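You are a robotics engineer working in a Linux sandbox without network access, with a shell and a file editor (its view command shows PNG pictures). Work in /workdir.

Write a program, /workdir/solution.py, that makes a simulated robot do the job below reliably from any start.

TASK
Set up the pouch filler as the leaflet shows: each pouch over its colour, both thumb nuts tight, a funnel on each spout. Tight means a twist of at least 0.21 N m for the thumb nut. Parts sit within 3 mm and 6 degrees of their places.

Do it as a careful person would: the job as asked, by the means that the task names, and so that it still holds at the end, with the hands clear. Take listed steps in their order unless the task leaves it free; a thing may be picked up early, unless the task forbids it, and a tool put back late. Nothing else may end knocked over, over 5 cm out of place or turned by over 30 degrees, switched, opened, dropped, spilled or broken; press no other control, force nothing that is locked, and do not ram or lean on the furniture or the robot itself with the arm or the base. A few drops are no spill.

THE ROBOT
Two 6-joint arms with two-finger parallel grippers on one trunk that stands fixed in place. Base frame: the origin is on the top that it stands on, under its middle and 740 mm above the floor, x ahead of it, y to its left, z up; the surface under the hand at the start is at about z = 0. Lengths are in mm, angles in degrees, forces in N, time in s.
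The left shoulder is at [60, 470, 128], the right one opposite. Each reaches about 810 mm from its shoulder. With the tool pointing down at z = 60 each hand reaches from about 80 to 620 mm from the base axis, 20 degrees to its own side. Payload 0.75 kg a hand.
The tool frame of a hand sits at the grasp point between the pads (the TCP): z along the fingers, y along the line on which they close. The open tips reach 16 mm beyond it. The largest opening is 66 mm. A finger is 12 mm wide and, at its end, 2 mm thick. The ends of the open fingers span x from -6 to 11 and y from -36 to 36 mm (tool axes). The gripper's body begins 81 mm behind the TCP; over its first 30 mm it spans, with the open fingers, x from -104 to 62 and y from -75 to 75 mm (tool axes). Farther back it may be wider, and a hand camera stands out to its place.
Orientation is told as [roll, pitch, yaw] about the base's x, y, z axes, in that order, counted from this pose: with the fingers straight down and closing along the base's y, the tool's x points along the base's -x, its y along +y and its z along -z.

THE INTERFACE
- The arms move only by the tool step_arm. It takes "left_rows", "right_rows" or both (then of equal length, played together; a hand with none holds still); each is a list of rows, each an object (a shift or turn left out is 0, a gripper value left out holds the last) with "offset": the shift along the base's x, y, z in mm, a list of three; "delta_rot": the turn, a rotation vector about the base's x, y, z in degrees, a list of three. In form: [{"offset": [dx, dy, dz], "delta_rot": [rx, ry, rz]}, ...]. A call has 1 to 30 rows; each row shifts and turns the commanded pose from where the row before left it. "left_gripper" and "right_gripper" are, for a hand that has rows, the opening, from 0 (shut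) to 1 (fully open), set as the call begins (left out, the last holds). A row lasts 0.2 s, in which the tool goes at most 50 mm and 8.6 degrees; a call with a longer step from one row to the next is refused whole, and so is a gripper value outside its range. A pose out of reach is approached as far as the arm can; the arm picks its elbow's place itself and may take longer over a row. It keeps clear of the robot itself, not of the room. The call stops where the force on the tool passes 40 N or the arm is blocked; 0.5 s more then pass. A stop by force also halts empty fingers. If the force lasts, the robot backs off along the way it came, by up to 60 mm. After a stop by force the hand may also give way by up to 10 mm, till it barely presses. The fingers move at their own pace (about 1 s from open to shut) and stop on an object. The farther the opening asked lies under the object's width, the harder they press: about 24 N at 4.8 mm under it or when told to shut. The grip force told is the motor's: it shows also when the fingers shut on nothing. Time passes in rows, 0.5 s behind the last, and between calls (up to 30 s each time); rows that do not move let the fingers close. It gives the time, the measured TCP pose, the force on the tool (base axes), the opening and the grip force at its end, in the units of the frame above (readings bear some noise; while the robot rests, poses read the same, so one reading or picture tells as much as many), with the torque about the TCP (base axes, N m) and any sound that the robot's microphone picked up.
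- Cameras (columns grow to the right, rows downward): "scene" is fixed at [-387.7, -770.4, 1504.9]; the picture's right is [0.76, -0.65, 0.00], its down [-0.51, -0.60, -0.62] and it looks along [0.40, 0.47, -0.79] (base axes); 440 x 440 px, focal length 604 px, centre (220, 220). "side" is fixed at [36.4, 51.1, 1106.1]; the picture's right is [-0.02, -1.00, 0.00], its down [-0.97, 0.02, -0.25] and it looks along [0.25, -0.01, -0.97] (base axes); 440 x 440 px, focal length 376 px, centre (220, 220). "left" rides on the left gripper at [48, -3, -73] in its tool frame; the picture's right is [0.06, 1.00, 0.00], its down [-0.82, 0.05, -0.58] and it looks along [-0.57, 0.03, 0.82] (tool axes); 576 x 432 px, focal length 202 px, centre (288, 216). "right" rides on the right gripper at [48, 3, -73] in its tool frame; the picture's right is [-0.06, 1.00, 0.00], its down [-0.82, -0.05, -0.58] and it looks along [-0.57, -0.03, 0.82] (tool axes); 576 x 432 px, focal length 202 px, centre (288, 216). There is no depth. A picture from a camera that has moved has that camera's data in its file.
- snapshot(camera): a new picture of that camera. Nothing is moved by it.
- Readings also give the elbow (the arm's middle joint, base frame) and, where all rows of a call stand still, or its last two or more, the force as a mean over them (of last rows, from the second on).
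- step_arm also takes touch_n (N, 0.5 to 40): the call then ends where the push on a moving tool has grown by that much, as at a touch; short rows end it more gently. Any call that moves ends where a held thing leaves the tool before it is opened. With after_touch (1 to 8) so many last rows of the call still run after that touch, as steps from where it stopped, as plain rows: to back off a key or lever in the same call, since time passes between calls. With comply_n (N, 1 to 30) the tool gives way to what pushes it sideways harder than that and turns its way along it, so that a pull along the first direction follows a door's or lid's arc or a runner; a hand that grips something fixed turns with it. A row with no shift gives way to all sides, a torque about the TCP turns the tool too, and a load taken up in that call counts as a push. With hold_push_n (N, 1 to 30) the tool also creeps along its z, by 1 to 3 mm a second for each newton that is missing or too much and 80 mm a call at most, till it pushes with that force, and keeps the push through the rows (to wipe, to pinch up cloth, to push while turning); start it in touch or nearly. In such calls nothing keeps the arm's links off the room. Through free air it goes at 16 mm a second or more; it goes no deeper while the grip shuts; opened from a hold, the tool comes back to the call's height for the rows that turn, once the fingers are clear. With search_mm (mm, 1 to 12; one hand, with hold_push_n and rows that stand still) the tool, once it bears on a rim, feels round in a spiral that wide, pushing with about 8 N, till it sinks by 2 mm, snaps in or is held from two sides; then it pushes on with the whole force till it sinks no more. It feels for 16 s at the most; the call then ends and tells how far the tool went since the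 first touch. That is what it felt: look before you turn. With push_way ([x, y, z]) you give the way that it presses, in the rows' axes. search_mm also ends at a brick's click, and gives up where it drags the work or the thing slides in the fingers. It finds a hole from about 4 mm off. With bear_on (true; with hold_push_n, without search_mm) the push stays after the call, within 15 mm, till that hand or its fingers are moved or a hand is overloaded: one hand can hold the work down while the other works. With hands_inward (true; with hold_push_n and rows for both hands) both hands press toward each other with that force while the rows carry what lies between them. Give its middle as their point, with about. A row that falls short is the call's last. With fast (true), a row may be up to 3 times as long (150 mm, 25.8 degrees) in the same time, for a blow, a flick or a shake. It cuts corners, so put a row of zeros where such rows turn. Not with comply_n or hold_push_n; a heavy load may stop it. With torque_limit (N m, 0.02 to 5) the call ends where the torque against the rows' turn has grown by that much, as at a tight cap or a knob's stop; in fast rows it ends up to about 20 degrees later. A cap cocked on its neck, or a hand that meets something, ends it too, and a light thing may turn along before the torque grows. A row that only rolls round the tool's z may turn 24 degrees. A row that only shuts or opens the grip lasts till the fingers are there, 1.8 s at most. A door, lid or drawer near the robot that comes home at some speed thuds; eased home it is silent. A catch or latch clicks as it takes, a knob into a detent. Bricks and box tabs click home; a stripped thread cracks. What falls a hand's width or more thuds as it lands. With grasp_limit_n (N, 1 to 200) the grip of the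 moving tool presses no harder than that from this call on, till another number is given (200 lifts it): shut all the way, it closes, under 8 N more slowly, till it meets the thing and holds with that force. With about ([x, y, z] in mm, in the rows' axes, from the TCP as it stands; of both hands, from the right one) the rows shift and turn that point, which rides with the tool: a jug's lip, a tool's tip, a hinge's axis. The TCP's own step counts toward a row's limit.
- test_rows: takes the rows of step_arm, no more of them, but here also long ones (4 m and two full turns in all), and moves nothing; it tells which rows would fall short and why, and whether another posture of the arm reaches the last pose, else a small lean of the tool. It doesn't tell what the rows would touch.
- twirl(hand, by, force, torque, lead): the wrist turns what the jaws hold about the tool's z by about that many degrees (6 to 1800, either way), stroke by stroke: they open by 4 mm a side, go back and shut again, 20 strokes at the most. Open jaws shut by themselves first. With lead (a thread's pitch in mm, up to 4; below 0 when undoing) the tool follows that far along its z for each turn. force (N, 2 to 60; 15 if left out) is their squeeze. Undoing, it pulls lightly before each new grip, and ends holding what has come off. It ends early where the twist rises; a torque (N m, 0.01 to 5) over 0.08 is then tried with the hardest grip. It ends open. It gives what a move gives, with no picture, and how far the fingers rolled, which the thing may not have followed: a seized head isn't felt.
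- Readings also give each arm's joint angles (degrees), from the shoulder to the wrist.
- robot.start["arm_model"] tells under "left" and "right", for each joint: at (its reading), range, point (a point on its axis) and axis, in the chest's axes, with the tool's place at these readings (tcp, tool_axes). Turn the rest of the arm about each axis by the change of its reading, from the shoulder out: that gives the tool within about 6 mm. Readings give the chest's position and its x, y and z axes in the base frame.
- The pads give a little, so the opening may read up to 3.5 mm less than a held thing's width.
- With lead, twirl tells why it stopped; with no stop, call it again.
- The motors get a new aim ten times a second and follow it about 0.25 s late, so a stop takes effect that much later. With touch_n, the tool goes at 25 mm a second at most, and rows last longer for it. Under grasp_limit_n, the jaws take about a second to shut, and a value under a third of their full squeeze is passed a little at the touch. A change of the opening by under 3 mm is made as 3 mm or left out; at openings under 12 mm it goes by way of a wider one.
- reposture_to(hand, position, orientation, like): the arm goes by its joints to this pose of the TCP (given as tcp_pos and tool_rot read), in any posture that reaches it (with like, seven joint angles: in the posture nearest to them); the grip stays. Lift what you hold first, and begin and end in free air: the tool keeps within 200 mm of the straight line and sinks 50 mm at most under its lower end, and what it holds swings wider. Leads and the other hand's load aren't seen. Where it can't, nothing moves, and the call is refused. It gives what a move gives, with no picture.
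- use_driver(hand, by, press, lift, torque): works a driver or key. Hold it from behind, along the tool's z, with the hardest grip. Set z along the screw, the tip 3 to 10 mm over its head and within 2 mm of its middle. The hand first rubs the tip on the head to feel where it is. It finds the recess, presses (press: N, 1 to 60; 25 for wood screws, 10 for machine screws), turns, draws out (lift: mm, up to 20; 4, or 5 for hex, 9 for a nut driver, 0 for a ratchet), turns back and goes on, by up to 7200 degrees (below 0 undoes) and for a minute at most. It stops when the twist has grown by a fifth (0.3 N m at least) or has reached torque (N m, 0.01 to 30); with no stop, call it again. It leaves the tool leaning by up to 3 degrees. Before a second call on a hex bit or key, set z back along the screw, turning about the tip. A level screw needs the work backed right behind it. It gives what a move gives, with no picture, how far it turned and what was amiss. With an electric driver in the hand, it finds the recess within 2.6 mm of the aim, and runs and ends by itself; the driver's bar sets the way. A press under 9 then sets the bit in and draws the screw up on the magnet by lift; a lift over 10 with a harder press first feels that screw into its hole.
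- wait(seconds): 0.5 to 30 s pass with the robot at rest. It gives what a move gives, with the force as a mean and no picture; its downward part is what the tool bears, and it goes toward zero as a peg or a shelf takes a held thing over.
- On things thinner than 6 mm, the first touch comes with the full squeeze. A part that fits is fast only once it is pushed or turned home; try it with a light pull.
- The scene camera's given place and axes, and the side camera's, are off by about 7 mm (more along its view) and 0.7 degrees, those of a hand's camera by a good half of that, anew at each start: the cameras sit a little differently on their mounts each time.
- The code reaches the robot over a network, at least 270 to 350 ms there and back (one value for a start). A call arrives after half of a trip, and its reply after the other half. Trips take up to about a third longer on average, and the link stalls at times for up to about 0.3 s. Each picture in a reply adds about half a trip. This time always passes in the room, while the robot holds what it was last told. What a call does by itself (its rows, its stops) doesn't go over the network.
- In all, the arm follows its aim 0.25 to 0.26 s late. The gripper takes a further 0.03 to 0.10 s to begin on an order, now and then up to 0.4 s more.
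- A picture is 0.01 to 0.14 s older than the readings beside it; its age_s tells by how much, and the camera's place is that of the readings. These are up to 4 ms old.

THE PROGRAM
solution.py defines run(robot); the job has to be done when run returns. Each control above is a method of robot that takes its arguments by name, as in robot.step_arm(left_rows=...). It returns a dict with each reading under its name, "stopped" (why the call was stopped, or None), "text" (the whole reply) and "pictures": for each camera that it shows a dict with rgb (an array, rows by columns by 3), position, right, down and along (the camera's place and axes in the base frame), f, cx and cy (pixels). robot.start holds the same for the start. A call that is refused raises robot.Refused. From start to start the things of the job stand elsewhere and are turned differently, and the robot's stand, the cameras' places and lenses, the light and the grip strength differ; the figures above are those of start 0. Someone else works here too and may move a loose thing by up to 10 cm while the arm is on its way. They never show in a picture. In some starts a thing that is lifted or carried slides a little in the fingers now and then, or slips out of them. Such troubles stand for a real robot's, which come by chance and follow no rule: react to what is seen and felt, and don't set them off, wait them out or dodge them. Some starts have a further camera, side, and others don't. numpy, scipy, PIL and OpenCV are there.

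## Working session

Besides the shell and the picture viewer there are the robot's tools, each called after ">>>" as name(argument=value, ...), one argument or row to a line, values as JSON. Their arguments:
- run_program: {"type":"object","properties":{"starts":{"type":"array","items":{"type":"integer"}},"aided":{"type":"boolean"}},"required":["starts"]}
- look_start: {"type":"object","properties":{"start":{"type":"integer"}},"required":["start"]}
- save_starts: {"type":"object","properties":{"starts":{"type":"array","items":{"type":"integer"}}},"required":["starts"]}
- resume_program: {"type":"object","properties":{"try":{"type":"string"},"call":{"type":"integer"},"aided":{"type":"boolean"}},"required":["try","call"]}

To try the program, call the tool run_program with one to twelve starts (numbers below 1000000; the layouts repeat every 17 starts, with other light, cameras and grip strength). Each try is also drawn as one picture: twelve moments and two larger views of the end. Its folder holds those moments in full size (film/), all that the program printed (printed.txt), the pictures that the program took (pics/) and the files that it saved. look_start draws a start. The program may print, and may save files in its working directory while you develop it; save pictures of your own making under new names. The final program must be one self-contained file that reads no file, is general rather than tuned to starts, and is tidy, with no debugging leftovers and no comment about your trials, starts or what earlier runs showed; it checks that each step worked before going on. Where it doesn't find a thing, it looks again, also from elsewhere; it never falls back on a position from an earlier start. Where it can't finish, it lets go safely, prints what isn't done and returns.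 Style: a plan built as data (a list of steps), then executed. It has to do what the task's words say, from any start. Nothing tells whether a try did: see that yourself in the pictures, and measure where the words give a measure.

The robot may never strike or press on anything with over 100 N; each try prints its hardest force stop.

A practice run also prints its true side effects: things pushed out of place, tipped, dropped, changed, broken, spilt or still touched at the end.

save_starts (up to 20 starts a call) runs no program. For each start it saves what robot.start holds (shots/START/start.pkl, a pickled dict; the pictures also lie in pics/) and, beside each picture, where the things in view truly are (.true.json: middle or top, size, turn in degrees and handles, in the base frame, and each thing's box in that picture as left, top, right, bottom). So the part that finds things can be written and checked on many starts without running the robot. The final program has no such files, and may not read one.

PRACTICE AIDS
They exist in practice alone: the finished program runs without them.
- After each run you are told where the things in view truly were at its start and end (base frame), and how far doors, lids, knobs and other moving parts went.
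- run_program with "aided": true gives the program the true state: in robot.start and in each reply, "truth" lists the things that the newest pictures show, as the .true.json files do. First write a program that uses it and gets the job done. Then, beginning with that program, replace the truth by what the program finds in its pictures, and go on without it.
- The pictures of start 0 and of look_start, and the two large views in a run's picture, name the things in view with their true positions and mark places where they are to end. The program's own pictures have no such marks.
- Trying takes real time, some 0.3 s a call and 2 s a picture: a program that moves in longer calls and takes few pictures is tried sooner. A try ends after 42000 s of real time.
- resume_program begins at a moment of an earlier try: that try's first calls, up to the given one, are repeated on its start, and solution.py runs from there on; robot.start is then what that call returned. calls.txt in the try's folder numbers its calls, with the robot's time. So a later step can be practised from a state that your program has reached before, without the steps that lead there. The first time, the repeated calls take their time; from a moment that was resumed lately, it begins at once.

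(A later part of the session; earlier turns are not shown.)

>>> run_program(
  starts=[240,241,242,243,244,245,246,247,248,249,250,251],
  aided=true,
)

```text
start 240: the program ran to its end; ended at 3369 s after 1521 calls; force stops 0; side effects: pf rack is still touched; picture: runs/039_start240/film.png
truly, at the start (base frame, mm): filling stand middle [369.0, -7.0, 71.0], turned -88.0 degrees; pouch rack middle [283.0, 312.0, 20.0], turned -84.0 degrees; blue bridge middle [256.0, -24.0, 5.0], turned -92.0 degrees; empty kale pouch middle [122.0, -85.0, 60.0], turned 122.0 degrees; small funnel middle [168.0, 194.0, 28.0], turned -93.0 degrees; empty kale pouch middle [235.0, -330.0, 60.0], turned -133.0 degrees; small funnel middle [420.0, 425.0, 28.0], turned -38.0 degrees; empty carrot pouch middle [411.0, -323.0, 60.0], turned 55.0 degrees; small funnel middle [377.0, 198.0, 21.0], turned 155.0 degrees; empty carrot pouch middle [453.0, -232.0, 60.0], turned -175.0 degrees; small funnel middle [493.0, 155.0, 28.0], turned 53.0 degrees; thumb nut middle [108.0, 16.0, 10.0], turned -15.0 degrees; thumb nut middle [486.0, -20.0, 10.0], turned 127.0 degrees; funnel holder middle [461.0, 292.0, 7.0], turned -94.0 degrees; leaflet middle [642.0, -5.0, 133.0], turned -90.0 degrees; auger middle [288.0, -460.0, 49.0], turned -90.0 degrees
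truly, at the end (base frame, mm): filling stand middle [369.0, -7.0, 71.0], turned -88.0 degrees; pouch rack middle [370.0, -10.0, 619.0], turned 145.0 degrees; blue bridge middle [212.0, -141.0, 14.0], turned 6.0 degrees; empty kale pouch middle [122.0, -85.0, 60.0], turned 122.0 degrees; small funnel middle [168.0, 194.0, 28.0], turned -93.0 degrees; empty kale pouch middle [235.0, -330.0, 60.0], turned -133.0 degrees; small funnel middle [420.0, 425.0, 28.0], turned -38.0 degrees; empty carrot pouch middle [411.0, -323.0, 60.0], turned 55.0 degrees; small funnel middle [378.0, 198.0, 21.0], turned 155.0 degrees; empty carrot pouch middle [453.0, -232.0, 60.0], turned -175.0 degrees; small funnel middle [493.0, 155.0, 28.0], turned 53.0 degrees; thumb nut middle [158.0, 77.0, 10.0], turned -106.0 degrees; thumb nut middle [223.0, -14.0, 10.0], turned 172.0 degrees; funnel holder middle [461.0, 292.0, 7.0], turned -94.0 degrees
76: rack at +0: INJECTED drop of bridge at [249. -25.  68.]
173: rack at +0: INJECTED drop of bridge at [249. -22.  32.]
274: rack at +0: INJECTED drop of bridge at [247. -22.  42.]
377: rack at +0: stopped in row 19 (right hand): the held thing left the tool
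598: rack at +0: the rack did not go into its seat
752: rack at +0: the rack did not go into its seat
895: rack at +0: the rack sits off its place
1032: rack at +0: the rack sits off its place
1179: rack at +0: the rack did not go into its seat
1337: rack at +0: the rack sits off its place
1491: rack at +0: the rack did not go into its seat
1494: rack at +0: no place to set the rack down was found
1497: rack at +0: no place to set the rack down was found
1500: rack at +0: no place to set the rack down was found
1503: rack at +0: no place to set the rack down was found
1506: rack at +0: no place to set the rack down was found
1509: rack at +0: no place to set the rack down was found
1512: rack at +0: no place to set the rack down was found
1515: Trouble in clearing the hands: no place to set the rack down was found
1518: Trouble in clearing the hands: no place to set the rack down was found
1521: Trouble in clearing the hands: no place to set the rack down was found
1521: Not done: seating the rack at +0
1521: VERDICT r591.0y53t88 b233.9y-86t3 p250.4y-60 f258.8 p274.5y45 f370.7 p234.1y53 f174.8t72 p161.8y3 f190.7 n251.6 n244.8 cpu 451

start 241: the program ran to its end; ended at 1221 s after 500 calls; force stops 0; side effects: none; picture: runs/039_start241/film.png
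truly, at the start (base frame, mm): filling stand middle [353.0, -15.0, 71.0], turned -90.0 degrees; pouch rack middle [232.0, 346.0, 20.0], turned 60.0 degrees; blue bridge middle [242.0, -5.0, 5.0], turned -90.0 degrees; empty kale pouch middle [149.0, -266.0, 60.0], turned -13.0 degrees; small funnel middle [380.0, 434.0, 28.0], turned 95.0 degrees; empty kale pouch middle [452.0, -287.0, 60.0], turned 97.0 degrees; small funnel middle [524.0, 395.0, 28.0], turned -95.0 degrees; empty carrot pouch middle [297.0, -310.0, 60.0], turned -97.0 degrees; small funnel middle [388.0, 220.0, 33.0], turned -92.0 degrees; empty carrot pouch middle [464.0, -94.0, 60.0], turned -93.0 degrees; small funnel middle [474.0, 122.0, 28.0], turned -65.0 degrees; thumb nut middle [499.0, 50.0, 10.0], turned 49.0 degrees; thumb nut middle [141.0, -85.0, 10.0], turned 157.0 degrees; funnel holder middle [431.0, 260.0, 7.0], turned -92.0 degrees; leaflet middle [650.0, -2.0, 133.0], turned -90.0 degrees; pusher middle [398.0, -455.0, 39.0], turned -90.0 degrees
truly, at the end (base frame, mm): filling stand middle [353.0, -15.0, 71.0], turned -90.0 degrees; pouch rack middle [353.0, -15.0, 28.0], turned -90.0 degrees; blue bridge middle [118.0, 138.0, 5.0], turned 135.0 degrees; empty kale pouch middle [-15.0, -325.0, 15.0], turned -79.0 degrees; small funnel middle [380.0, 434.0, 28.0], turned 95.0 degrees; empty kale pouch middle [355.0, 71.0, 72.0], turned -178.0 degrees; small funnel middle [524.0, 395.0, 28.0], turned -95.0 degrees; empty carrot pouch middle [297.0, -310.0, 60.0], turned -97.0 degrees; small funnel middle [388.0, 220.0, 33.0], turned -92.0 degrees; empty carrot pouch middle [464.0, -94.0, 60.0], turned -93.0 degrees; small funnel middle [474.0, 122.0, 28.0], turned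 -65.0 degrees; thumb nut middle [213.0, -54.0, 10.0], turned 139.0 degrees; thumb nut middle [141.0, -85.0, 10.0], turned 157.0 degrees; funnel holder middle [431.0, 260.0, 7.0], turned -92.0 degrees
142: rack at +0: INJECTED drop of rack at [212. 327.  72.]
308: kale at +28: INJECTED drop of kale at [ 124. -266.   58.]
395: kale at +28: the fingers did not get around the kale
solution.py:790: RuntimeWarning: invalid value encountered in cast
  cells = ((points[..., :2] - GRID[0, 0]) / CELL).round().astype(int).clip(0, np.array(GRID.shape[:2]) - 1)
500: Traceback 6, in search
    views = views + self.views_of(origin)
                    ~~~~~~~~~~~~~^^^^^^^^
  File "solution.py", line 1400, in views_of
    self.travel(arm, joints, 66)
    ~~~~~~~~~~~^^^^^^^^^^^^^^^^^
  File "solution.py", line 1359, in travel
    self.park()
    ~~~~~~~~~^^
  File "solution.py", line 1373, in park
    self.travel(self.busy, station(self.busy, PARK))
    ~~~~~~~~~~~^^^^^^^^^^^^^^^^^^^^^^^^^^^^^^^^^^^^^
  File "solution.py", line 1364, in travel
    way = self.planner.route(arm, arm.joints, joints, hand)
  File "solution.py", line 1091, in route
    totals, after = dijkstra(costs, indices=1, return_predecessors=True, directed=False)
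                    ~~~~~~~~^^^^^^^^^^^^^^^^^^^^^^^^^^^^^^^^^^^^^^^^^^^^^^^^^^^^^^^^^^^^
  File "scipy/sparse/csgraph/_shortest_path.pyx", line 634, in scipy.sparse.csgraph._shortest_path.dijkstra
ValueError: indices out of range 0...N

500: VERDICT r0.0 b304.6y45 p434.8y-79t100 f383.7 p2.1y2 f385.9 p217.2y83 f191.8 p111.8y87 f178.0 n220.4 n260.7 cpu 463

start 242: the program ran to its end; ended at 3540 s after 1763 calls; force stops 0; side effects: none; picture: runs/039_start242/film.png
truly, at the start (base frame, mm): filling stand middle [357.0, -5.0, 71.0], turned -90.0 degrees; pouch rack middle [133.0, 301.0, 20.0], turned -159.0 degrees; blue bridge middle [240.0, -5.0, 5.0], turned -90.0 degrees; empty kale pouch middle [187.0, -330.0, 60.0], turned -78.0 degrees; small funnel middle [482.0, 198.0, 28.0], turned 79.0 degrees; empty kale pouch middle [346.0, -321.0, 60.0], turned -21.0 degrees; small funnel middle [329.0, 235.0, 28.0], turned -176.0 degrees; empty carrot pouch middle [126.0, -40.0, 60.0], turned -150.0 degrees; small funnel middle [412.0, 278.0, 33.0], turned -90.0 degrees; empty carrot pouch middle [485.0, -140.0, 60.0], turned 5.0 degrees; small funnel middle [592.0, 274.0, 28.0], turned 163.0 degrees; thumb nut middle [443.0, -305.0, 10.0], turned 118.0 degrees; thumb nut middle [439.0, -218.0, 10.0], turned 60.0 degrees; pusher middle [398.0, -455.0, 39.0], turned -90.0 degrees; auger middle [288.0, -460.0, 49.0], turned -90.0 degrees; leaflet middle [642.0, -5.0, 133.0], turned -90.0 degrees
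truly, at the end (base frame, mm): filling stand middle [357.0, -5.0, 71.0], turned -90.0 degrees; pouch rack middle [358.0, -4.0, 28.0], turned 90.0 degrees; blue bridge middle [358.0, -4.0, 124.0], turned 90.0 degrees; empty kale pouch middle [359.0, 24.0, 72.0], turned -179.0 degrees; small funnel middle [358.0, 25.0, 148.0], turned 109.0 degrees; empty kale pouch middle [358.0, 81.0, 72.0], turned 2.0 degrees; small funnel middle [358.0, 81.0, 148.0], turned -146.0 degrees; empty carrot pouch middle [358.0, -90.0, 72.0], turned 180.0 degrees; small funnel middle [358.0, -32.0, 148.0], turned -51.0 degrees; empty carrot pouch middle [358.0, -32.0, 72.0], turned -2.0 degrees; small funnel middle [358.0, -89.0, 148.0], turned 180.0 degrees; thumb nut middle [358.0, 145.0, 139.0], turned -170.0 degrees; thumb nut middle [358.0, -155.0, 139.0], turned 123.0 degrees; auger middle [288.0, -460.0, 49.0], turned -90.0 degrees; pusher middle [398.0, -455.0, 39.0], turned -90.0 degrees; beaker middle [488.0, -465.0, 50.0], turned -90.0 degrees
75: rack at +0: INJECTED drop of bridge at [224.  13. 199.]
209: rack at +0: INJECTED drop of nut at [ 253. -128.  119.]
326: rack at +0: the rack is no longer where it was seen
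446: rack at +0: the rack sits off its place
974: nut at +150: INJECTED drop of nut at [254.  98. 145.]
1316: VERDICT nudge nut [80. 59.  0.] [([27.0, -315.0, 10.0], 180)] [([92.0, -255.0, 10.0], 180)]
1763: VERDICT r1.4 b1.4 p2.1 f1.8 p1.1y2 f1.1 p1.1 f1.8 p1.8y-2 f1.8 n1.0 n1.0 cpu 521

start 243: the program ran to its end; ended at 2257 s after 1180 calls; force stops 0; side effects: none; picture: runs/039_start243/film.png
truly, at the start (base frame, mm): filling stand middle [351.0, 10.0, 71.0], turned -91.0 degrees; pouch rack middle [282.0, 389.0, 20.0], turned -89.0 degrees; blue bridge middle [218.0, -38.0, 5.0], turned -92.0 degrees; empty kale pouch middle [398.0, -283.0, 60.0], turned -127.0 degrees; small funnel middle [615.0, 355.0, 28.0], turned 132.0 degrees; empty kale pouch middle [271.0, -354.0, 60.0], turned -42.0 degrees; small funnel middle [622.0, 256.0, 28.0], turned -19.0 degrees; empty carrot pouch middle [488.0, -173.0, 60.0], turned -67.0 degrees; small funnel middle [82.0, 117.0, 28.0], turned -114.0 degrees; empty carrot pouch middle [499.0, -314.0, 60.0], turned 85.0 degrees; small funnel middle [466.0, 388.0, 28.0], turned 84.0 degrees; thumb nut middle [506.0, 136.0, 10.0], turned -144.0 degrees; thumb nut middle [480.0, -15.0, 10.0], turned -117.0 degrees; funnel holder middle [445.0, 302.0, 7.0], turned -88.0 degrees; leaflet middle [652.0, -9.0, 133.0], turned -90.0 degrees; auger middle [288.0, -460.0, 49.0], turned -90.0 degrees
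truly, at the end (base frame, mm): filling stand middle [351.0, 10.0, 71.0], turned -91.0 degrees; pouch rack middle [351.0, 11.0, 28.0], turned -91.0 degrees; blue bridge middle [352.0, 9.0, 124.0], turned -91.0 degrees; empty kale pouch middle [353.0, 95.0, 72.0], turned -180.0 degrees; small funnel middle [350.0, -76.0, 148.0], turned 157.0 degrees; empty kale pouch middle [352.0, 39.0, 72.0], turned 178.0 degrees; small funnel middle [354.0, 95.0, 148.0], turned -23.0 degrees; empty carrot pouch middle [351.0, -18.0, 72.0], turned -4.0 degrees; small funnel middle [352.0, -19.0, 148.0], turned -92.0 degrees; empty carrot pouch middle [350.0, -75.0, 72.0], turned 179.0 degrees; small funnel middle [353.0, 38.0, 148.0], turned -18.0 degrees; thumb nut middle [354.0, 160.0, 139.0], turned 165.0 degrees; thumb nut middle [348.0, -140.0, 139.0], turned -107.0 degrees; auger middle [288.0, -460.0, 49.0], turned -90.0 degrees; pusher middle [398.0, -455.0, 39.0], turned -90.0 degrees; beaker middle [488.0, -465.0, 50.0], turned -90.0 degrees
73: rack at +0: INJECTED drop of bridge at [184. -53.  38.]
342: kale at +28: INJECTED drop of kale at [352.  39.  51.]
581: carrot at -86: INJECTED drop of carrot at [353. -74.  79.]
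1180: VERDICT r1.0 b1.4 p0.7 f0.7 p0.7 f1.6 p0.7y-3 f1.6 p0.7 f1.6 n0.4 n0.4 cpu 181

start 244: the program ran to its end; ended at 2723 s after 1302 calls; force stops 0; side effects: none; picture: runs/039_start244/film.png
truly, at the start (base frame, mm): filling stand middle [359.0, 12.0, 71.0], turned -93.0 degrees; pouch rack middle [309.0, 373.0, 20.0], turned -90.0 degrees; blue bridge middle [235.0, 46.0, 5.0], turned -92.0 degrees; empty kale pouch middle [188.0, -231.0, 60.0], turned 58.0 degrees; small funnel middle [80.0, 214.0, 28.0], turned 125.0 degrees; empty kale pouch middle [460.0, -364.0, 60.0], turned 61.0 degrees; small funnel middle [418.0, 489.0, 28.0], turned -136.0 degrees; empty carrot pouch middle [422.0, -251.0, 60.0], turned 89.0 degrees; small funnel middle [531.0, 444.0, 28.0], turned -174.0 degrees; empty carrot pouch middle [313.0, -229.0, 60.0], turned -140.0 degrees; small funnel middle [602.0, 255.0, 28.0], turned -41.0 degrees; thumb nut middle [468.0, 169.0, 10.0], turned -174.0 degrees; thumb nut middle [471.0, -159.0, 10.0], turned -177.0 degrees; funnel holder middle [448.0, 295.0, 7.0], turned -90.0 degrees; auger middle [288.0, -460.0, 49.0], turned -90.0 degrees; pusher middle [398.0, -455.0, 39.0], turned -90.0 degrees
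truly, at the end (base frame, mm): filling stand middle [359.0, 12.0, 71.0], turned -93.0 degrees; pouch rack middle [360.0, 11.0, 28.0], turned 87.0 degrees; blue bridge middle [360.0, 12.0, 124.0], turned -93.0 degrees; empty kale pouch middle [364.0, 97.0, 72.0], turned -2.0 degrees; small funnel middle [358.0, -15.0, 148.0], turned -18.0 degrees; empty kale pouch middle [361.0, 40.0, 72.0], turned 178.0 degrees; small funnel middle [355.0, -73.0, 148.0], turned 86.0 degrees; empty carrot pouch middle [358.0, -16.0, 72.0], turned 0.0 degrees; small funnel middle [361.0, 41.0, 148.0], turned 8.0 degrees; empty carrot pouch middle [356.0, -74.0, 72.0], turned -3.0 degrees; small funnel middle [364.0, 98.0, 148.0], turned -60.0 degrees; thumb nut middle [367.0, 161.0, 139.0], turned -150.0 degrees; thumb nut middle [352.0, -138.0, 139.0], turned -58.0 degrees; auger middle [288.0, -460.0, 49.0], turned -90.0 degrees; pusher middle [398.0, -455.0, 39.0], turned -90.0 degrees; beaker middle [488.0, -465.0, 50.0], turned -90.0 degrees
73: rack at +0: INJECTED drop of bridge at [235.  40.  55.]
325: carrot at -28: stopped in row 4 (right hand): the held thing left the tool
529: VERDICT nudge carrot [-42.  33.   0.] [([175.0, -299.0, 15.0], 99)] [([146.0, -254.0, 15.0], 99)]
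587: carrot at -86: INJECTED drop of carrot at [ 236. -149.   82.]
686: carrot at -86: INJECTED drop of carrot at [ 195. -241.   48.]
1302: VERDICT r1.4 b1.0 p0.6 f1.5 p0.7 f0.6 p0.7y3 f0.7 p1.6 f0.8 n0.8 n0.9 cpu 342

start 245: the program ran to its end; ended at 2776 s after 1337 calls; force stops 0; side effects: none; picture: runs/039_start245/film.png
truly, at the start (base frame, mm): filling stand middle [357.0, -5.0, 71.0], turned -90.0 degrees; pouch rack middle [300.0, 328.0, 20.0], turned -95.0 degrees; blue bridge middle [200.0, 23.0, 5.0], turned -109.0 degrees; empty kale pouch middle [465.0, -243.0, 60.0], turned -59.0 degrees; small funnel middle [472.0, 161.0, 28.0], turned 12.0 degrees; empty kale pouch middle [311.0, -312.0, 60.0], turned -7.0 degrees; small funnel middle [581.0, 379.0, 28.0], turned -72.0 degrees; empty carrot pouch middle [334.0, -381.0, 60.0], turned 173.0 degrees; small funnel middle [107.0, 245.0, 28.0], turned 56.0 degrees; empty carrot pouch middle [139.0, -246.0, 60.0], turned 97.0 degrees; small funnel middle [453.0, 437.0, 28.0], turned -85.0 degrees; thumb nut middle [474.0, 73.0, 10.0], turned 165.0 degrees; thumb nut middle [432.0, -337.0, 10.0], turned -40.0 degrees; funnel holder middle [448.0, 295.0, 7.0], turned -90.0 degrees; leaflet middle [642.0, -5.0, 133.0], turned -90.0 degrees; auger middle [288.0, -460.0, 49.0], turned -90.0 degrees
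truly, at the end (base frame, mm): filling stand middle [357.0, -5.0, 71.0], turned -90.0 degrees; pouch rack middle [358.0, -5.0, 28.0], turned 90.0 degrees; blue bridge middle [357.0, -5.0, 124.0], turned -90.0 degrees; empty kale pouch middle [357.0, 81.0, 72.0], turned 2.0 degrees; small funnel middle [356.0, 81.0, 148.0], turned 72.0 degrees; empty kale pouch middle [358.0, 23.0, 72.0], turned 178.0 degrees; small funnel middle [357.0, 24.0, 148.0], turned 104.0 degrees; empty carrot pouch middle [357.0, -90.0, 72.0], turned 0.0 degrees; small funnel middle [357.0, -90.0, 148.0], turned 173.0 degrees; empty carrot pouch middle [357.0, -32.0, 72.0], turned -178.0 degrees; small funnel middle [357.0, -33.0, 148.0], turned -122.0 degrees; thumb nut middle [358.0, -155.0, 139.0], turned -162.0 degrees; thumb nut middle [358.0, 145.0, 139.0], turned -75.0 degrees; auger middle [288.0, -460.0, 49.0], turned -90.0 degrees; pusher middle [398.0, -455.0, 39.0], turned -90.0 degrees; beaker middle [488.0, -465.0, 50.0], turned -90.0 degrees
151: kale at +86: INJECTED drop of kale at [357.  83.  85.]
251: kale at +86: INJECTED drop of kale at [360.  83.  64.]
602: nut at +150: INJECTED drop of nut at [171. 136.  91.]
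953: VERDICT nudge nut [10. 53.  0.] [([176.0, 288.0, 10.0], 180)] [([169.0, 319.0, 10.0], 180)]
1337: VERDICT r1.0 b0.0 p0.5y2 f1.1 p1.1y-2 f0.5 p0.5 f0.5 p1.5y2 f0.5 n1.0 n1.0 cpu 294

start 246: the program ran to its end; ended at 2333 s after 1204 calls; force stops 0; side effects: none; picture: runs/039_start246/film.png
truly, at the start (base frame, mm): filling stand middle [302.0, 16.0, 71.0], turned -89.0 degrees; pouch rack middle [236.0, 445.0, 20.0], turned -85.0 degrees; blue bridge middle [190.0, -5.0, 5.0], turned -90.0 degrees; empty kale pouch middle [305.0, -257.0, 60.0], turned -172.0 degrees; small funnel middle [544.0, 255.0, 28.0], turned 94.0 degrees; empty kale pouch middle [382.0, -363.0, 60.0], turned 92.0 degrees; small funnel middle [545.0, 340.0, 28.0], turned -95.0 degrees; empty carrot pouch middle [275.0, -349.0, 60.0], turned 12.0 degrees; small funnel middle [310.0, 262.0, 28.0], turned -89.0 degrees; empty carrot pouch middle [424.0, -197.0, 60.0], turned 124.0 degrees; small funnel middle [392.0, 497.0, 28.0], turned -42.0 degrees; thumb nut middle [119.0, -71.0, 10.0], turned 145.0 degrees; thumb nut middle [421.0, 151.0, 10.0], turned 46.0 degrees; leaflet middle [585.0, -15.0, 133.0], turned -88.0 degrees; funnel holder middle [398.0, 295.0, 7.0], turned -90.0 degrees; pusher middle [348.0, -455.0, 39.0], turned -90.0 degrees
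truly, at the end (base frame, mm): filling stand middle [302.0, 17.0, 71.0], turned -89.0 degrees; pouch rack middle [302.0, 17.0, 28.0], turned 91.0 degrees; blue bridge middle [302.0, 18.0, 124.0], turned -89.0 degrees; empty kale pouch middle [301.0, 102.0, 72.0], turned -178.0 degrees; small funnel middle [302.0, 46.0, 148.0], turned -85.0 degrees; empty kale pouch middle [301.0, 45.0, 72.0], turned -177.0 degrees; small funnel middle [302.0, -68.0, 148.0], turned -46.0 degrees; empty carrot pouch middle [303.0, -68.0, 72.0], turned 0.0 degrees; small funnel middle [302.0, -12.0, 148.0], turned -140.0 degrees; empty carrot pouch middle [302.0, -12.0, 72.0], turned -178.0 degrees; small funnel middle [301.0, 103.0, 148.0], turned 130.0 degrees; thumb nut middle [304.0, -133.0, 139.0], turned -112.0 degrees; thumb nut middle [301.0, 167.0, 139.0], turned 32.0 degrees; pusher middle [348.0, -455.0, 39.0], turned -90.0 degrees; auger middle [238.0, -460.0, 49.0], turned -90.0 degrees; beaker middle [438.0, -465.0, 50.0], turned -90.0 degrees
637: funnel at -86: INJECTED drop of funnel at [424.  67. 149.]
790: funnel at -28: INJECTED drop of funnel at [420. 161.  59.]
940: funnel at +28: stopped in row 8 (left hand): the held thing left the tool
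1204: VERDICT r0.0 b1.0 p0.7 f0.7 p0.7y2 f1.6 p0.7 f0.7 p0.7 f0.7 n0.6 n1.6 cpu 220

start 247: the program ran to its end; ended at 1272 s after 595 calls; force stops 0; side effects: none; picture: runs/039_start247/film.png
truly, at the start (base frame, mm): filling stand middle [357.0, 128.0, 71.0], turned -88.0 degrees; pouch rack middle [291.0, 465.0, 20.0], turned -88.0 degrees; blue bridge middle [205.0, 44.0, 5.0], turned -101.0 degrees; empty kale pouch middle [210.0, -212.0, 60.0], turned 10.0 degrees; small funnel middle [576.0, 389.0, 28.0], turned -97.0 degrees; empty kale pouch middle [469.0, -230.0, 60.0], turned -170.0 degrees; small funnel middle [556.0, 520.0, 28.0], turned 27.0 degrees; empty carrot pouch middle [335.0, -237.0, 60.0], turned -121.0 degrees; small funnel middle [108.0, 281.0, 28.0], turned -17.0 degrees; empty carrot pouch middle [454.0, -146.0, 60.0], turned 30.0 degrees; small funnel middle [410.0, 561.0, 28.0], turned -16.0 degrees; thumb nut middle [479.0, -7.0, 10.0], turned 152.0 degrees; thumb nut middle [566.0, -140.0, 10.0], turned -80.0 degrees; funnel holder middle [448.0, 395.0, 7.0], turned -90.0 degrees; auger middle [288.0, -360.0, 49.0], turned -90.0 degrees; pusher middle [398.0, -355.0, 39.0], turned -90.0 degrees
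truly, at the end (base frame, mm): filling stand middle [357.0, 128.0, 71.0], turned -88.0 degrees; pouch rack middle [357.0, 128.0, 28.0], turned -89.0 degrees; blue bridge middle [205.0, 44.0, 5.0], turned -101.0 degrees; empty kale pouch middle [354.0, 213.0, 72.0], turned -178.0 degrees; small funnel middle [576.0, 389.0, 28.0], turned -97.0 degrees; empty kale pouch middle [360.0, -300.0, 15.0], turned 107.0 degrees; small funnel middle [556.0, 520.0, 28.0], turned 27.0 degrees; empty carrot pouch middle [334.0, -236.0, 60.0], turned -123.0 degrees; small funnel middle [108.0, 281.0, 28.0], turned -17.0 degrees; empty carrot pouch middle [454.0, -146.0, 60.0], turned 30.0 degrees; small funnel middle [410.0, 561.0, 28.0], turned -16.0 degrees; thumb nut middle [121.0, 106.0, 10.0], turned 17.0 degrees; thumb nut middle [566.0, -140.0, 10.0], turned -80.0 degrees; auger middle [288.0, -360.0, 49.0], turned -90.0 degrees; pusher middle [398.0, -355.0, 39.0], turned -90.0 degrees; wiper cage middle [283.0, -475.0, 36.0], turned -90.0 degrees
188: kale at +28: INJECTED drop of kale at [ 451. -225.   63.]
260: kale at +28: no way to take the kale was found
314: kale at +28: no way to take the kale was found
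369: kale at +28: no way to take the kale was found
424: kale at +28: no way to take the kale was found
479: kale at +28: no way to take the kale was found
534: kale at +28: no way to take the kale was found
589: kale at +28: no way to take the kale was found
595: Not done: seating the kale at +28
595: VERDICT r0.0 b210.5y-13 p0.4 f307.4 p347.3y-75t99 f386.2 p280.0y55 f281.9 p211.0y28 f371.9 n302.0 n268.5 cpu 190

start 248: the program ran to its end; ended at 2214 s after 1132 calls; force stops 0; side effects: none; picture: runs/039_start248/film.png
truly, at the start (base frame, mm): filling stand middle [345.0, 6.0, 71.0], turned -90.0 degrees; pouch rack middle [192.0, 301.0, 20.0], turned -6.0 degrees; blue bridge middle [240.0, -5.0, 5.0], turned -90.0 degrees; empty kale pouch middle [136.0, 5.0, 60.0], turned 172.0 degrees; small funnel middle [100.0, 78.0, 28.0], turned 14.0 degrees; empty kale pouch middle [404.0, -359.0, 60.0], turned -29.0 degrees; small funnel middle [558.0, 347.0, 28.0], turned -160.0 degrees; empty carrot pouch middle [213.0, -360.0, 60.0], turned -122.0 degrees; small funnel middle [381.0, 262.0, 33.0], turned -90.0 degrees; empty carrot pouch middle [264.0, -248.0, 60.0], turned -134.0 degrees; small funnel middle [333.0, 454.0, 28.0], turned -44.0 degrees; thumb nut middle [463.0, -164.0, 10.0], turned -43.0 degrees; thumb nut middle [465.0, -74.0, 10.0], turned -97.0 degrees; pusher middle [398.0, -455.0, 39.0], turned -90.0 degrees; beaker middle [488.0, -465.0, 50.0], turned -90.0 degrees; strainer middle [423.0, -575.0, 43.0], turned -90.0 degrees
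truly, at the end (base frame, mm): filling stand middle [345.0, 6.0, 71.0], turned -90.0 degrees; pouch rack middle [345.0, 6.0, 28.0], turned -90.0 degrees; blue bridge middle [345.0, 7.0, 124.0], turned 90.0 degrees; empty kale pouch middle [346.0, 91.0, 72.0], turned -180.0 degrees; small funnel middle [345.0, -78.0, 148.0], turned -54.0 degrees; empty kale pouch middle [345.0, 35.0, 72.0], turned 179.0 degrees; small funnel middle [345.0, 35.0, 148.0], turned -24.0 degrees; empty carrot pouch middle [345.0, -22.0, 72.0], turned 179.0 degrees; small funnel middle [345.0, 92.0, 148.0], turned -118.0 degrees; empty carrot pouch middle [344.0, -78.0, 72.0], turned 1.0 degrees; small funnel middle [345.0, -21.0, 148.0], turned -14.0 degrees; thumb nut middle [345.0, 156.0, 139.0], turned 109.0 degrees; thumb nut middle [345.0, -144.0, 139.0], turned 125.0 degrees; auger middle [288.0, -460.0, 49.0], turned -90.0 degrees; pusher middle [398.0, -455.0, 39.0], turned -90.0 degrees; beaker middle [488.0, -465.0, 50.0], turned -90.0 degrees
340: carrot at -86: INJECTED drop of carrot at [345. -77.  86.]
437: carrot at -86: INJECTED drop of carrot at [343. -81.  85.]
734: nut at -150: INJECTED drop of nut at [ 504. -205.   54.]
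1132: VERDICT r0.0 b1.0 p1.1 f1.5 p0.5 f0.5 p0.5 f0.5 p1.8 f1.5 n0.0 n0.0 cpu 148

start 249: the program ran to its end; ended at 2316 s after 1182 calls; force stops 0; side effects: none; picture: runs/039_start249/film.png
truly, at the start (base frame, mm): filling stand middle [378.0, -10.0, 71.0], turned -86.0 degrees; pouch rack middle [203.0, 280.0, 20.0], turned -13.0 degrees; blue bridge middle [240.0, -12.0, 5.0], turned -91.0 degrees; empty kale pouch middle [128.0, -131.0, 60.0], turned 117.0 degrees; small funnel middle [326.0, 458.0, 28.0], turned 52.0 degrees; empty kale pouch middle [334.0, -260.0, 60.0], turned 8.0 degrees; small funnel middle [630.0, 289.0, 28.0], turned 50.0 degrees; empty carrot pouch middle [114.0, -345.0, 60.0], turned -179.0 degrees; small funnel middle [406.0, 253.0, 33.0], turned -90.0 degrees; empty carrot pouch middle [444.0, -294.0, 60.0], turned -156.0 degrees; small funnel middle [417.0, 430.0, 28.0], turned -121.0 degrees; thumb nut middle [495.0, 143.0, 10.0], turned -144.0 degrees; thumb nut middle [137.0, 74.0, 10.0], turned -57.0 degrees; funnel holder middle [448.0, 295.0, 7.0], turned -90.0 degrees; leaflet middle [646.0, -9.0, 133.0], turned -90.0 degrees; auger middle [288.0, -460.0, 49.0], turned -90.0 degrees
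truly, at the end (base frame, mm): filling stand middle [378.0, -10.0, 71.0], turned -86.0 degrees; pouch rack middle [378.0, -10.0, 28.0], turned -86.0 degrees; blue bridge middle [378.0, -10.0, 124.0], turned -86.0 degrees; empty kale pouch middle [376.0, 19.0, 72.0], turned -176.0 degrees; small funnel middle [380.0, -39.0, 148.0], turned -42.0 degrees; empty kale pouch middle [372.0, 75.0, 72.0], turned 5.0 degrees; small funnel middle [384.0, -96.0, 148.0], turned 42.0 degrees; empty carrot pouch middle [379.0, -39.0, 72.0], turned 6.0 degrees; small funnel middle [373.0, 75.0, 148.0], turned -132.0 degrees; empty carrot pouch middle [383.0, -96.0, 72.0], turned -177.0 degrees; small funnel middle [376.0, 18.0, 148.0], turned 145.0 degrees; thumb nut middle [369.0, 139.0, 139.0], turned 170.0 degrees; thumb nut middle [389.0, -160.0, 139.0], turned 174.0 degrees; auger middle [288.0, -460.0, 49.0], turned -90.0 degrees; pusher middle [398.0, -455.0, 39.0], turned -90.0 degrees; beaker middle [488.0, -465.0, 50.0], turned -90.0 degrees
235: carrot at -28: INJECTED drop of carrot at [ 441. -297.   49.]
321: carrot at -28: INJECTED drop of carrot at [ 463. -203.   92.]
413: carrot at -28: INJECTED drop of carrot at [ 110. -345.   45.]
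615: VERDICT nudge carrot [-90.  -5.  -9.] [([522.0, -248.0, 15.0], 98)] [([431.0, -251.0, 15.0], 99)]
1182: VERDICT r0.0 b0.0 p0.6 f0.6 p0.3 f0.7 p1.1y2 f1.0 p1.2 f0.4 n1.6 n0.6 cpu 168

start 250: the program ran to its end; ended at 3487 s after 1763 calls; force stops 0; side effects: none; picture: runs/039_start250/film.png
truly, at the start (base frame, mm): filling stand middle [357.0, -5.0, 71.0], turned -90.0 degrees; pouch rack middle [184.0, 280.0, 20.0], turned -10.0 degrees; blue bridge middle [192.0, -18.0, 5.0], turned -85.0 degrees; empty kale pouch middle [262.0, -359.0, 60.0], turned 47.0 degrees; small funnel middle [481.0, 396.0, 28.0], turned 35.0 degrees; empty kale pouch middle [403.0, -330.0, 60.0], turned 7.0 degrees; small funnel middle [647.0, 284.0, 28.0], turned 158.0 degrees; empty carrot pouch middle [257.0, -261.0, 60.0], turned 12.0 degrees; small funnel middle [397.0, 244.0, 33.0], turned -92.0 degrees; empty carrot pouch middle [453.0, -237.0, 60.0], turned -140.0 degrees; small funnel middle [562.0, 289.0, 28.0], turned -24.0 degrees; thumb nut middle [480.0, 145.0, 10.0], turned -162.0 degrees; thumb nut middle [481.0, 6.0, 10.0], turned 54.0 degrees; pusher middle [398.0, -455.0, 39.0], turned -90.0 degrees; auger middle [288.0, -460.0, 49.0], turned -90.0 degrees; funnel holder middle [440.0, 285.0, 7.0], turned -92.0 degrees
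truly, at the end (base frame, mm): filling stand middle [357.0, -5.0, 71.0], turned -90.0 degrees; pouch rack middle [358.0, -5.0, 28.0], turned -90.0 degrees; blue bridge middle [357.0, -6.0, 124.0], turned -90.0 degrees; empty kale pouch middle [359.0, 23.0, 72.0], turned 0.0 degrees; small funnel middle [358.0, -34.0, 148.0], turned 36.0 degrees; empty kale pouch middle [359.0, 80.0, 72.0], turned -179.0 degrees; small funnel middle [358.0, 80.0, 148.0], turned 105.0 degrees; empty carrot pouch middle [357.0, -91.0, 72.0], turned -1.0 degrees; small funnel middle [357.0, -92.0, 148.0], turned -8.0 degrees; empty carrot pouch middle [357.0, -34.0, 72.0], turned 180.0 degrees; small funnel middle [358.0, 23.0, 148.0], turned -81.0 degrees; thumb nut middle [358.0, 145.0, 139.0], turned 69.0 degrees; thumb nut middle [358.0, -155.0, 139.0], turned -149.0 degrees; auger middle [288.0, -460.0, 49.0], turned -90.0 degrees; pusher middle [408.0, -464.0, 39.0], turned -89.0 degrees; beaker middle [488.0, -465.0, 50.0], turned -90.0 degrees
277: kale at +28: INJECTED drop of kale at [ 345. -327.  111.]
421: VERDICT nudge kale [68. 59. -9.] [([350.0, -410.0, 15.0], 99)] [([382.0, -402.0, 17.0], 98)]
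500: VERDICT nudge kale [26. 37. -9.] [([382.0, -402.0, 17.0], 98)] [([410.0, -396.0, 15.0], 99)]
580: VERDICT nudge kale [10. 44. -9.] [([410.0, -396.0, 15.0], 99)] [([417.0, -353.0, 15.0], 99)]
640: kale at +28: INJECTED drop of kale at [272.  -8.  87.]
743: kale at +28: INJECTED drop of kale at [ 62. 184.  57.]
918: VERDICT nudge kale [87. 22. -9.] [([-12.0, 92.0, 30.0], 77)] [([5.0, 102.0, 15.0], 99)]
1015: VERDICT nudge kale [67. 60. -9.] [([5.0, 102.0, 15.0], 99)] [([92.0, 152.0, 15.0], 99)]
1763: VERDICT r1.0 b1.0 p2.1 f1.1 p2.1 f1.1 p0.5 f1.5 p0.5 f1.1 n1.0 n1.0 cpu 425

start 251: the program ran to its end; ended at 3175 s after 1556 calls; force stops 0; side effects: none; picture: runs/039_start251/film.png
truly, at the start (base frame, mm): filling stand middle [351.0, -16.0, 71.0], turned -92.0 degrees; pouch rack middle [193.0, 275.0, 20.0], turned 175.0 degrees; blue bridge middle [227.0, 26.0, 5.0], turned -94.0 degrees; empty kale pouch middle [476.0, -137.0, 60.0], turned 124.0 degrees; small funnel middle [410.0, 368.0, 33.0], turned -84.0 degrees; empty kale pouch middle [439.0, -308.0, 60.0], turned -7.0 degrees; small funnel middle [564.0, 441.0, 20.0], turned 132.0 degrees; empty carrot pouch middle [167.0, -246.0, 60.0], turned 40.0 degrees; small funnel middle [305.0, 393.0, 28.0], turned 19.0 degrees; empty carrot pouch middle [364.0, -228.0, 60.0], turned 2.0 degrees; small funnel middle [597.0, 265.0, 28.0], turned -77.0 degrees; thumb nut middle [502.0, 16.0, 10.0], turned -90.0 degrees; thumb nut middle [482.0, 82.0, 10.0], turned 74.0 degrees; funnel holder middle [457.0, 331.0, 7.0], turned -84.0 degrees; leaflet middle [635.0, -19.0, 133.0], turned -89.0 degrees; auger middle [288.0, -460.0, 49.0], turned -90.0 degrees
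truly, at the end (base frame, mm): filling stand middle [351.0, -16.0, 71.0], turned -92.0 degrees; pouch rack middle [352.0, -16.0, 28.0], turned 88.0 degrees; blue bridge middle [351.0, -16.0, 124.0], turned -92.0 degrees; empty kale pouch middle [352.0, 12.0, 72.0], turned 178.0 degrees; small funnel middle [347.0, -102.0, 148.0], turned 132.0 degrees; empty kale pouch middle [354.0, 69.0, 72.0], turned 0.0 degrees; small funnel middle [354.0, 70.0, 148.0], turned 28.0 degrees; empty carrot pouch middle [350.0, -44.0, 72.0], turned 178.0 degrees; small funnel middle [350.0, -45.0, 148.0], turned -125.0 degrees; empty carrot pouch middle [348.0, -102.0, 72.0], turned -1.0 degrees; small funnel middle [352.0, 12.0, 148.0], turned -80.0 degrees; thumb nut middle [357.0, 134.0, 139.0], turned -62.0 degrees; thumb nut middle [346.0, -166.0, 139.0], turned -106.0 degrees; auger middle [288.0, -460.0, 49.0], turned -90.0 degrees; pusher middle [398.0, -455.0, 39.0], turned -90.0 degrees; beaker middle [488.0, -465.0, 50.0], turned -90.0 degrees
61: rack at +0: the bridge is no longer where it was seen
197: rack at +0: INJECTED drop of rack at [215. 100.  68.]
445: carrot at -28: stopped in row 7 (right hand): the held thing left the tool
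625: bridge at +0: stopped in row 2 (left hand): the held thing left the tool
723: nut at +150: INJECTED drop of nut at [390. 165. 171.]
855: nut at +150: INJECTED drop of nut at [242.  72. 116.]
1556: VERDICT r1.0 b0.0 p0.5 f1.2 p0.4y2 f0.6 p0.5 f0.5 p0.6 f0.5 n0.8 n0.3 cpu 365
```

```bash
cd /workdir/dev; cp ../solution_034_final.py ../solution.py; cat t42_1.txt t42_2.txt | cut -c1-250
```

```text
032_start193 | funnel | [183. -40.] | T72 | seat[365  90] T0 4.7 (0s)
032_start188 | nut | [ 299. -377.] | T180 | relay[ 344 -308] T90 5.1 (27s) | relay[ 344 -308] T0 4.2 (0s) | seat[ 363 -154] T0 2.0 (0s)
033_start121 | carrot | [ 96. -57.] | T98 | relay[152 -84] T0 4.0 (3s) | seat[366 -96] T0 0.1 (0s)
032_start189 | funnel | [336. 260.] | T72 | seat[362  76] T0 2.8 (0s)
032_start188 | carrot | [ 416. -237.] | T98 | relay[ 408 -276] T0 5.6 (1s) | seat[363 -90] T0 0.1 (0s)
033_start197 | nut | [ 70. 327.] | T90 | relay[184  76] T0 6.2 (1s) | seat[ 344 -144] T0 2.2 (0s)
033_start195 | carrot | [ 261. -167.] | T98 | relay[ 248 -244] T0 3.5 (2s) | seat[306 -72] T0 0.1 (0s)
033_start195 | funnel | [135. 143.] | T72 | seat[306  99] T0 4.1 (0s)
033_start198 | carrot | [360. 381.] | T98 | relay[312 364] T0 5.4 (2s) | seat[382 -97] T0 2.8 (0s)
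032_start193 | carrot | [ 236. -310.] | T98 | relay[ 248 -308] T0 2.7 (2s) | seat[355 -80] T0 0.1 (0s)
033_start187 | nut | [340. 289.] | T180 | relay[280 332] T90 9.9 (16s) | relay[152  76] T0 5.5 (1s) | seat[ 368 -103] T0 2.0 (0s)
033_start198 | funnel | [ 156. -338.] | T72 | seat[371  74] T0 3.6 (0s)
033_start197 | carrot | [ 372. -291.] | T98 | relay[ 344 -308] T0 3.5 (1s) | seat[344 -80] T0 0.1 (0s)
032_start183 | nut | [ 210. -307.] | T90 | relay[ 216 -244] T0 5.7 (0s) | seat[ 348 -166] T0 2.0 (0s)
032_start188 | nut | [183.  90.] | T90 | relay[184  76] T90 3.7 (16s) | relay[152  44] T0 4.4 (1s) | seat[ 363 -154] T0 2.0 (0s)
033_start196 | carrot | [480. 186.] | T98 | relay[280 364] T0 3.4 (3s) | seat[358  48] T0 0.1 (0s)
033_start128 | nut | [ 269. -219.] | T180 | relay[ 280 -212] T90 4.4 (31s) | relay[ 280 -212] T0 6.1 (1s) | seat[361 -16] T0 3.9 (0s)
033_start121 | nut | [175. 253.] | T180 | relay[216 332] T90 7.8 (30s) | relay[184  76] T0 4.4 (2s) | seat[ 367 -160] T0 2.0 (0s)
033_start196 | nut | [503. -59.] | T180 | relay[ 408 -180] T90 6.4 (28s) | relay[ 408 -180] T0 6.5 (0s) | seat[361 -16] T0 3.9 (0s)
033_start195 | carrot | [ 389. -240.] | T98 | relay[ 376 -308] T0 4.3 (2s) | seat[306 -72] T0 0.1 (0s)
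032_start184 | carrot | [272. 426.] | T98 | relay[312 364] T0 5.0 (2s) | seat[355 -75] T0 0.8 (0s)
032_start187 | funnel | [ 247. -222.] | T72 | relay[ 216 -180] T0 2.7 (4s) | seat[362 132] T0 0.8 (0s)
033_start186 | nut | [446. 115.] | T180 | relay[472 172] T180 3.4 (63s) | relay[216 172] T90 12.8 (41s) | relay[184  76] T0 4.2 (1s) | seat[ 355 -139] T0 2.0 (0s)
033_start162 | nut | [212.   6.] | T90 | relay[216 -20] T90 3.3 (23s) | relay[216 -52] T0 6.2 (1s) | seat[361 -16] T0 3.9 (0s)
032_start187 | nut | [220. 273.] | T180 | relay[248 268] T90 6.5 (26s) | relay[152  76] T0 6.2 (2s) | seat[ 368 -103] T0 2.0 (0s)
032_start189 | carrot | [251. 414.] | T98 | relay[280 332] T0 5.0 (2s) | seat[366 -95] T0 1.9 (0s)
032_start187 | carrot | [  41. -300.] | T98 | relay[ 120 -244] T0 3.0 (2s) | seat[367 -39] T0 0.1 (0s)
032_start185 | nut | [ 78. 230.] | T90 | relay[184  44] T0 7.7 (1s) | seat[ 375 -156] T0 2.0 (0s)
032_start183 | funnel | [107. -72.] | T72 | seat[357  69] T0 2.0 (0s)
032_start190 | nut | [136. -48.] | T180 | relay[120 -84] T90 5.5 (40s) | relay[ 120 -148] T0 4.3 (1s) | seat[ 356 -163] T0 2.0 (0s)
033_start196 | nut | [ 41. 302.] | T90 | relay[ 88 172] T90 6.6 (13s) | relay[152  76] T0 6.2 (1s) | seat[361 -16] T0 3.9 (0s)
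032_start188 | nut | [ 219. -112.] | T90 | relay[ 216 -116] T0 10.5 (0s) | seat[ 363 -154] T0 2.0 (0s)
032_start193 | nut | [85. -4.] | T90 | relay[152  44] T0 5.7 (1s) | seat[ 351 -145] T0 2.0 (0s)
033_start185 | funnel | [ 370. -261.] | T72 | seat[364  78] T0 5.0 (3s)
032_start193 | nut | [503. 149.] | T90 | relay[312 236] T90 4.4 (17s) | relay[216  44] T0 4.2 (1s) | seat[ 351 -145] T0 2.0 (0s)
032_start190 | carrot | [  62. -259.] | T98 | relay[  88 -212] T0 2.7 (2s) | seat[356 -98] T0 0.1 (0s)
033_start187 | nut | [312. 422.] | T180 | relay[280 364] T90 4.9 (13s) | relay[152  76] T0 4.2 (2s) | seat[ 368 -103] T0 2.0 (0s)
033_start195 | funnel | [219.  76.] | T72 | seat[306  99] T0 3.2 (0s)
032_start183 | nut | [226. 405.] | T90 | relay[216 300] T90 12.0 (13s) | relay[152  76] T0 4.2 (2s) | seat[ 348 -166] T0 2.0 (0s)
032_start186 | funnel | [ 209. -350.] | T72 | relay[ 216 -340] T72 7.0 (9s) | seat[346  96] T0 3.6 (0s)
032_start184 | nut | [  64. -332.] | T180 | relay[  88 -244] T90 5.8 (23s) | relay[  88 -244] T0 4.2 (1s) | seat[ 356 -139] T0 2.0 (0s)
033_start128 | nut | [ 161. -159.] | T180 | relay[ 152 -180] T90 4.4 (32s) | relay[ 152 -180] T0 6.1 (1s) | seat[361 -16] T0 3.9 (0s)
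032_start190 | funnel | [ 92. 285.] | T72 | seat[356  73] T0 1.6 (0s)
033_start194 | nut | [ 337. -233.] | T90 | relay[ 344 -276] T90 3.9 (16s) | relay[ 344 -276] T0 4.2 (1s) | seat[ 360 -152] T0 2.0 (0s)
032_start193 | nut | [265.  60.] | T180 | relay[216 140] T90 5.6 (53s) | relay[152  76] T0 4.2 (1s) | seat[ 351 -145] T0 2.0 (0s)
033_start195 | nut | [176. 292.] | T90 | relay[152 108] T0 6.1 (1s) | seat[ 306 -137] T0 3.8 (0s)
033_start145 | carrot | [340. 422.] | T98 | relay[ 88 172] T98 3.6 (94s) | relay[ 88 172] T0 2.7 (2s) | seat[357  48] T0 0.1 (0s)
033_start186 | nut | [ 122. -106.] | T90 | relay[ 120 -116] T90 2.8 (21s) | relay[ 120 -116] T0 4.2 (1s) | seat[ 355 -139] T0 2.0 (0s)
033_start185 | carrot | [  81. -228.] | T98 | relay[ 120 -244] T98 5.6 (58s) | relay[ 120 -244] T0 2.7 (3s) | seat[372 -93] T0 0.1 (0s)
033_start121 | funnel | [245. 358.] | T72 | seat[362  75] T0 2.2 (0s)
032_start183 | carrot | [274. 189.] | T98 | relay[312 236] T0 5.4 (2s) | seat[ 351 -102] T0 2.0 (0s)
033_start187 | funnel | [ 136. -314.] | T72 | relay[ 152 -244] T0 3.6 (4s) | seat[362 132] T0 1.9 (0s)
033_start121 | funnel | [254. 363.] | T72 | seat[362  75] T0 1.7 (0s)
032_start192 | nut | [507. 103.] | T180 | relay[312 300] T90 6.9 (50s) | relay[184  76] T0 6.0 (2s) | seat[ 350 -138] T0 2.0 (0s)
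032_start191 | nut | [ 114. -246.] | T90 | relay[ 120 -180] T0 7.8 (0s) | seat[ 354 -157] T0 2.0 (0s)
032_start185 | nut | [ 40. 308.] | T90 | relay[ 88 172] T90 4.8 (14s) | relay[152  76] T0 4.2 (1s) | seat[ 375 -156] T0 2.0 (0s)
032_start192 | funnel | [278. 420.] | T72 | seat[353  97] T0 2.3 (0s)
032_start193 | nut | [ 302. -364.] | T180 | relay[ 312 -276] T90 4.4 (32s) | relay[ 312 -276] T0 4.2 (1s) | seat[ 351 -145] T0 2.0 (0s)
032_start193 | carrot | [ 186. -358.] | T98 | relay[ 248 -308] T0 3.5 (2s) | seat[355 -80] T0 0.1 (0s)
033_start198 | nut | [ 246. -143.] | T90 | relay[ 248 -116] T0 4.3 (1s) | seat[ 385 -161] T0 2.0 (0s)
032_start182 | nut | [306. 255.] | T90 | relay[280 268] T90 3.5 (11s) | relay[152  76] T0 4.2 (2s) | seat[ 363 -151] T0 2.0 (0s)
033_start195 | nut | [ 419. -355.] | T180 | relay[ 344 -276] T90 4.6 (26s) | relay[ 344 -276] T0 4.2 (1s) | seat[ 306 -137] T0 2.0 (0s)
033_start194 | funnel | [  72. -183.] | T72 | seat[358  84] T0 3.5 (0s)
032_start182 | nut | [249. 284.] | T180 | relay[248 268] T90 4.4 (16s) | relay[152  76] T0 4.2 (2s) | seat[ 363 -151] T0 2.0 (0s)
033_start128 | funnel | [ 299. -154.] | T72 | relay[ 248 -148] T0 3.6 (4s) | seat[351 219] T0 0.7 (0s)
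033_start194 | funnel | [156.  -4.] | T72 | seat[358  84] T0 3.5 (0s)
032_start182 | funnel | [504. 402.] | T72 | seat[361  84] T0 2.2 (0s)
032_start184 | nut | [206. 193.] | T180 | relay[184 172] T90 4.5 (22s) | relay[152  76] T0 4.2 (1s) | seat[ 356 -139] T0 2.0 (0s)
033_start186 | nut | [ 148. -270.] | T180 | relay[ 152 -244] T90 4.4 (24s) | relay[ 152 -244] T0 4.2 (1s) | seat[ 355 -139] T0 2.0 (0s)
032_start190 | funnel | [ 507. -172.] | T72 | relay[ 504 -212] T72 4.7 (3s) | seat[356  73] T0 3.5 (0s)
033_start128 | nut | [175. 153.] | T90 | relay[184 140] T90 3.0 (15s) | relay[184  76] T0 6.1 (1s) | seat[361 -16] T0 3.9 (0s)
032_start185 | nut | [ 62. 305.] | T90 | relay[ 88 236] T90 8.9 (14s) | relay[152  76] T0 4.2 (1s) | seat[ 375 -156] T0 2.0 (0s)
033_start187 | nut | [ 380. -198.] | T90 | relay[ 344 -212] T90 4.2 (13s) | relay[ 344 -244] T0 4.6 (1s) | seat[ 368 -103] T0 2.0 (0s)
032_start185 | funnel | [ 51. 195.] | T72 | seat[363  79] T0 5.7 (4s)
032_start186 | nut | [ 467. -193.] | T180 | relay[ 376 -276] T90 4.9 (32s) | relay[ 376 -308] T0 4.2 (1s) | seat[ 355 -139] T0 2.0 (0s)
032_start190 | carrot | [ 262. -246.] | T98 | relay[ 280 -276] T0 3.9 (2s) | seat[356 -98] T0 0.1 (0s)
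032_start186 | funnel | [ 113. -269.] | T72 | relay[ 120 -212] T0 4.4 (4s) | seat[346  96] T0 1.2 (0s)
033_start145 | nut | [150. 109.] | T90 | relay[152  76] T0 7.1 (1s) | seat[360 -17] T0 3.9 (0s)
032_start187 | nut | [113. -95.] | T90 | relay[120 -84] T0 4.2 (1s) | seat[ 368 -103] T0 2.0 (0s)
032_start185 | nut | [ 52. 129.] | T90 | relay[ 88 172] T90 4.2 (15s) | relay[152  76] T0 4.2 (1s) | seat[ 375 -156] T0 2.0 (0s)
032_start187 | funnel | [203. 148.] | T72 | seat[362 132] T0 1.6 (0s)
033_start121 | nut | [ 333. -265.] | T180 | relay[ 344 -308] T90 4.6 (25s) | relay[ 344 -308] T0 4.2 (1s) | seat[ 367 -160] T0 2.0 (0s)
033_start197 | nut | [ 118. -139.] | T90 | relay[ 120 -148] T0 4.2 (1s) | seat[ 344 -144] T0 2.0 (0s)
032_start192 | funnel | [ 235. -173.] | T72 | seat[353  97] T0 3.6 (0s)
032_start188 | funnel | [ 172. -125.] | T72 | seat[363  81] T0 1.6 (0s)
032_start183 | carrot | [ 445. -357.] | T98 | relay[ 440 -340] T0 2.9 (5s) | seat[ 351 -102] T0 0.1 (0s)
033_start186 | nut | [ 245. -212.] | T90 | relay[ 248 -212] T0 4.2 (1s) | seat[ 355 -139] T0 2.0 (0s)
032_start182 | nut | [ 493. -307.] | T90 | relay[ 472 -308] T0 4.2 (1s) | seat[ 363 -151] T0 2.0 (0s)
032_start192 | funnel | [199.  19.] | T72 | seat[353  97] T0 6.5 (6s)
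033_start186 | carrot | [ 385. -310.] | T98 | relay[ 408 -276] T0 5.4 (2s) | seat[353 -74] T0 0.1 (0s)
```

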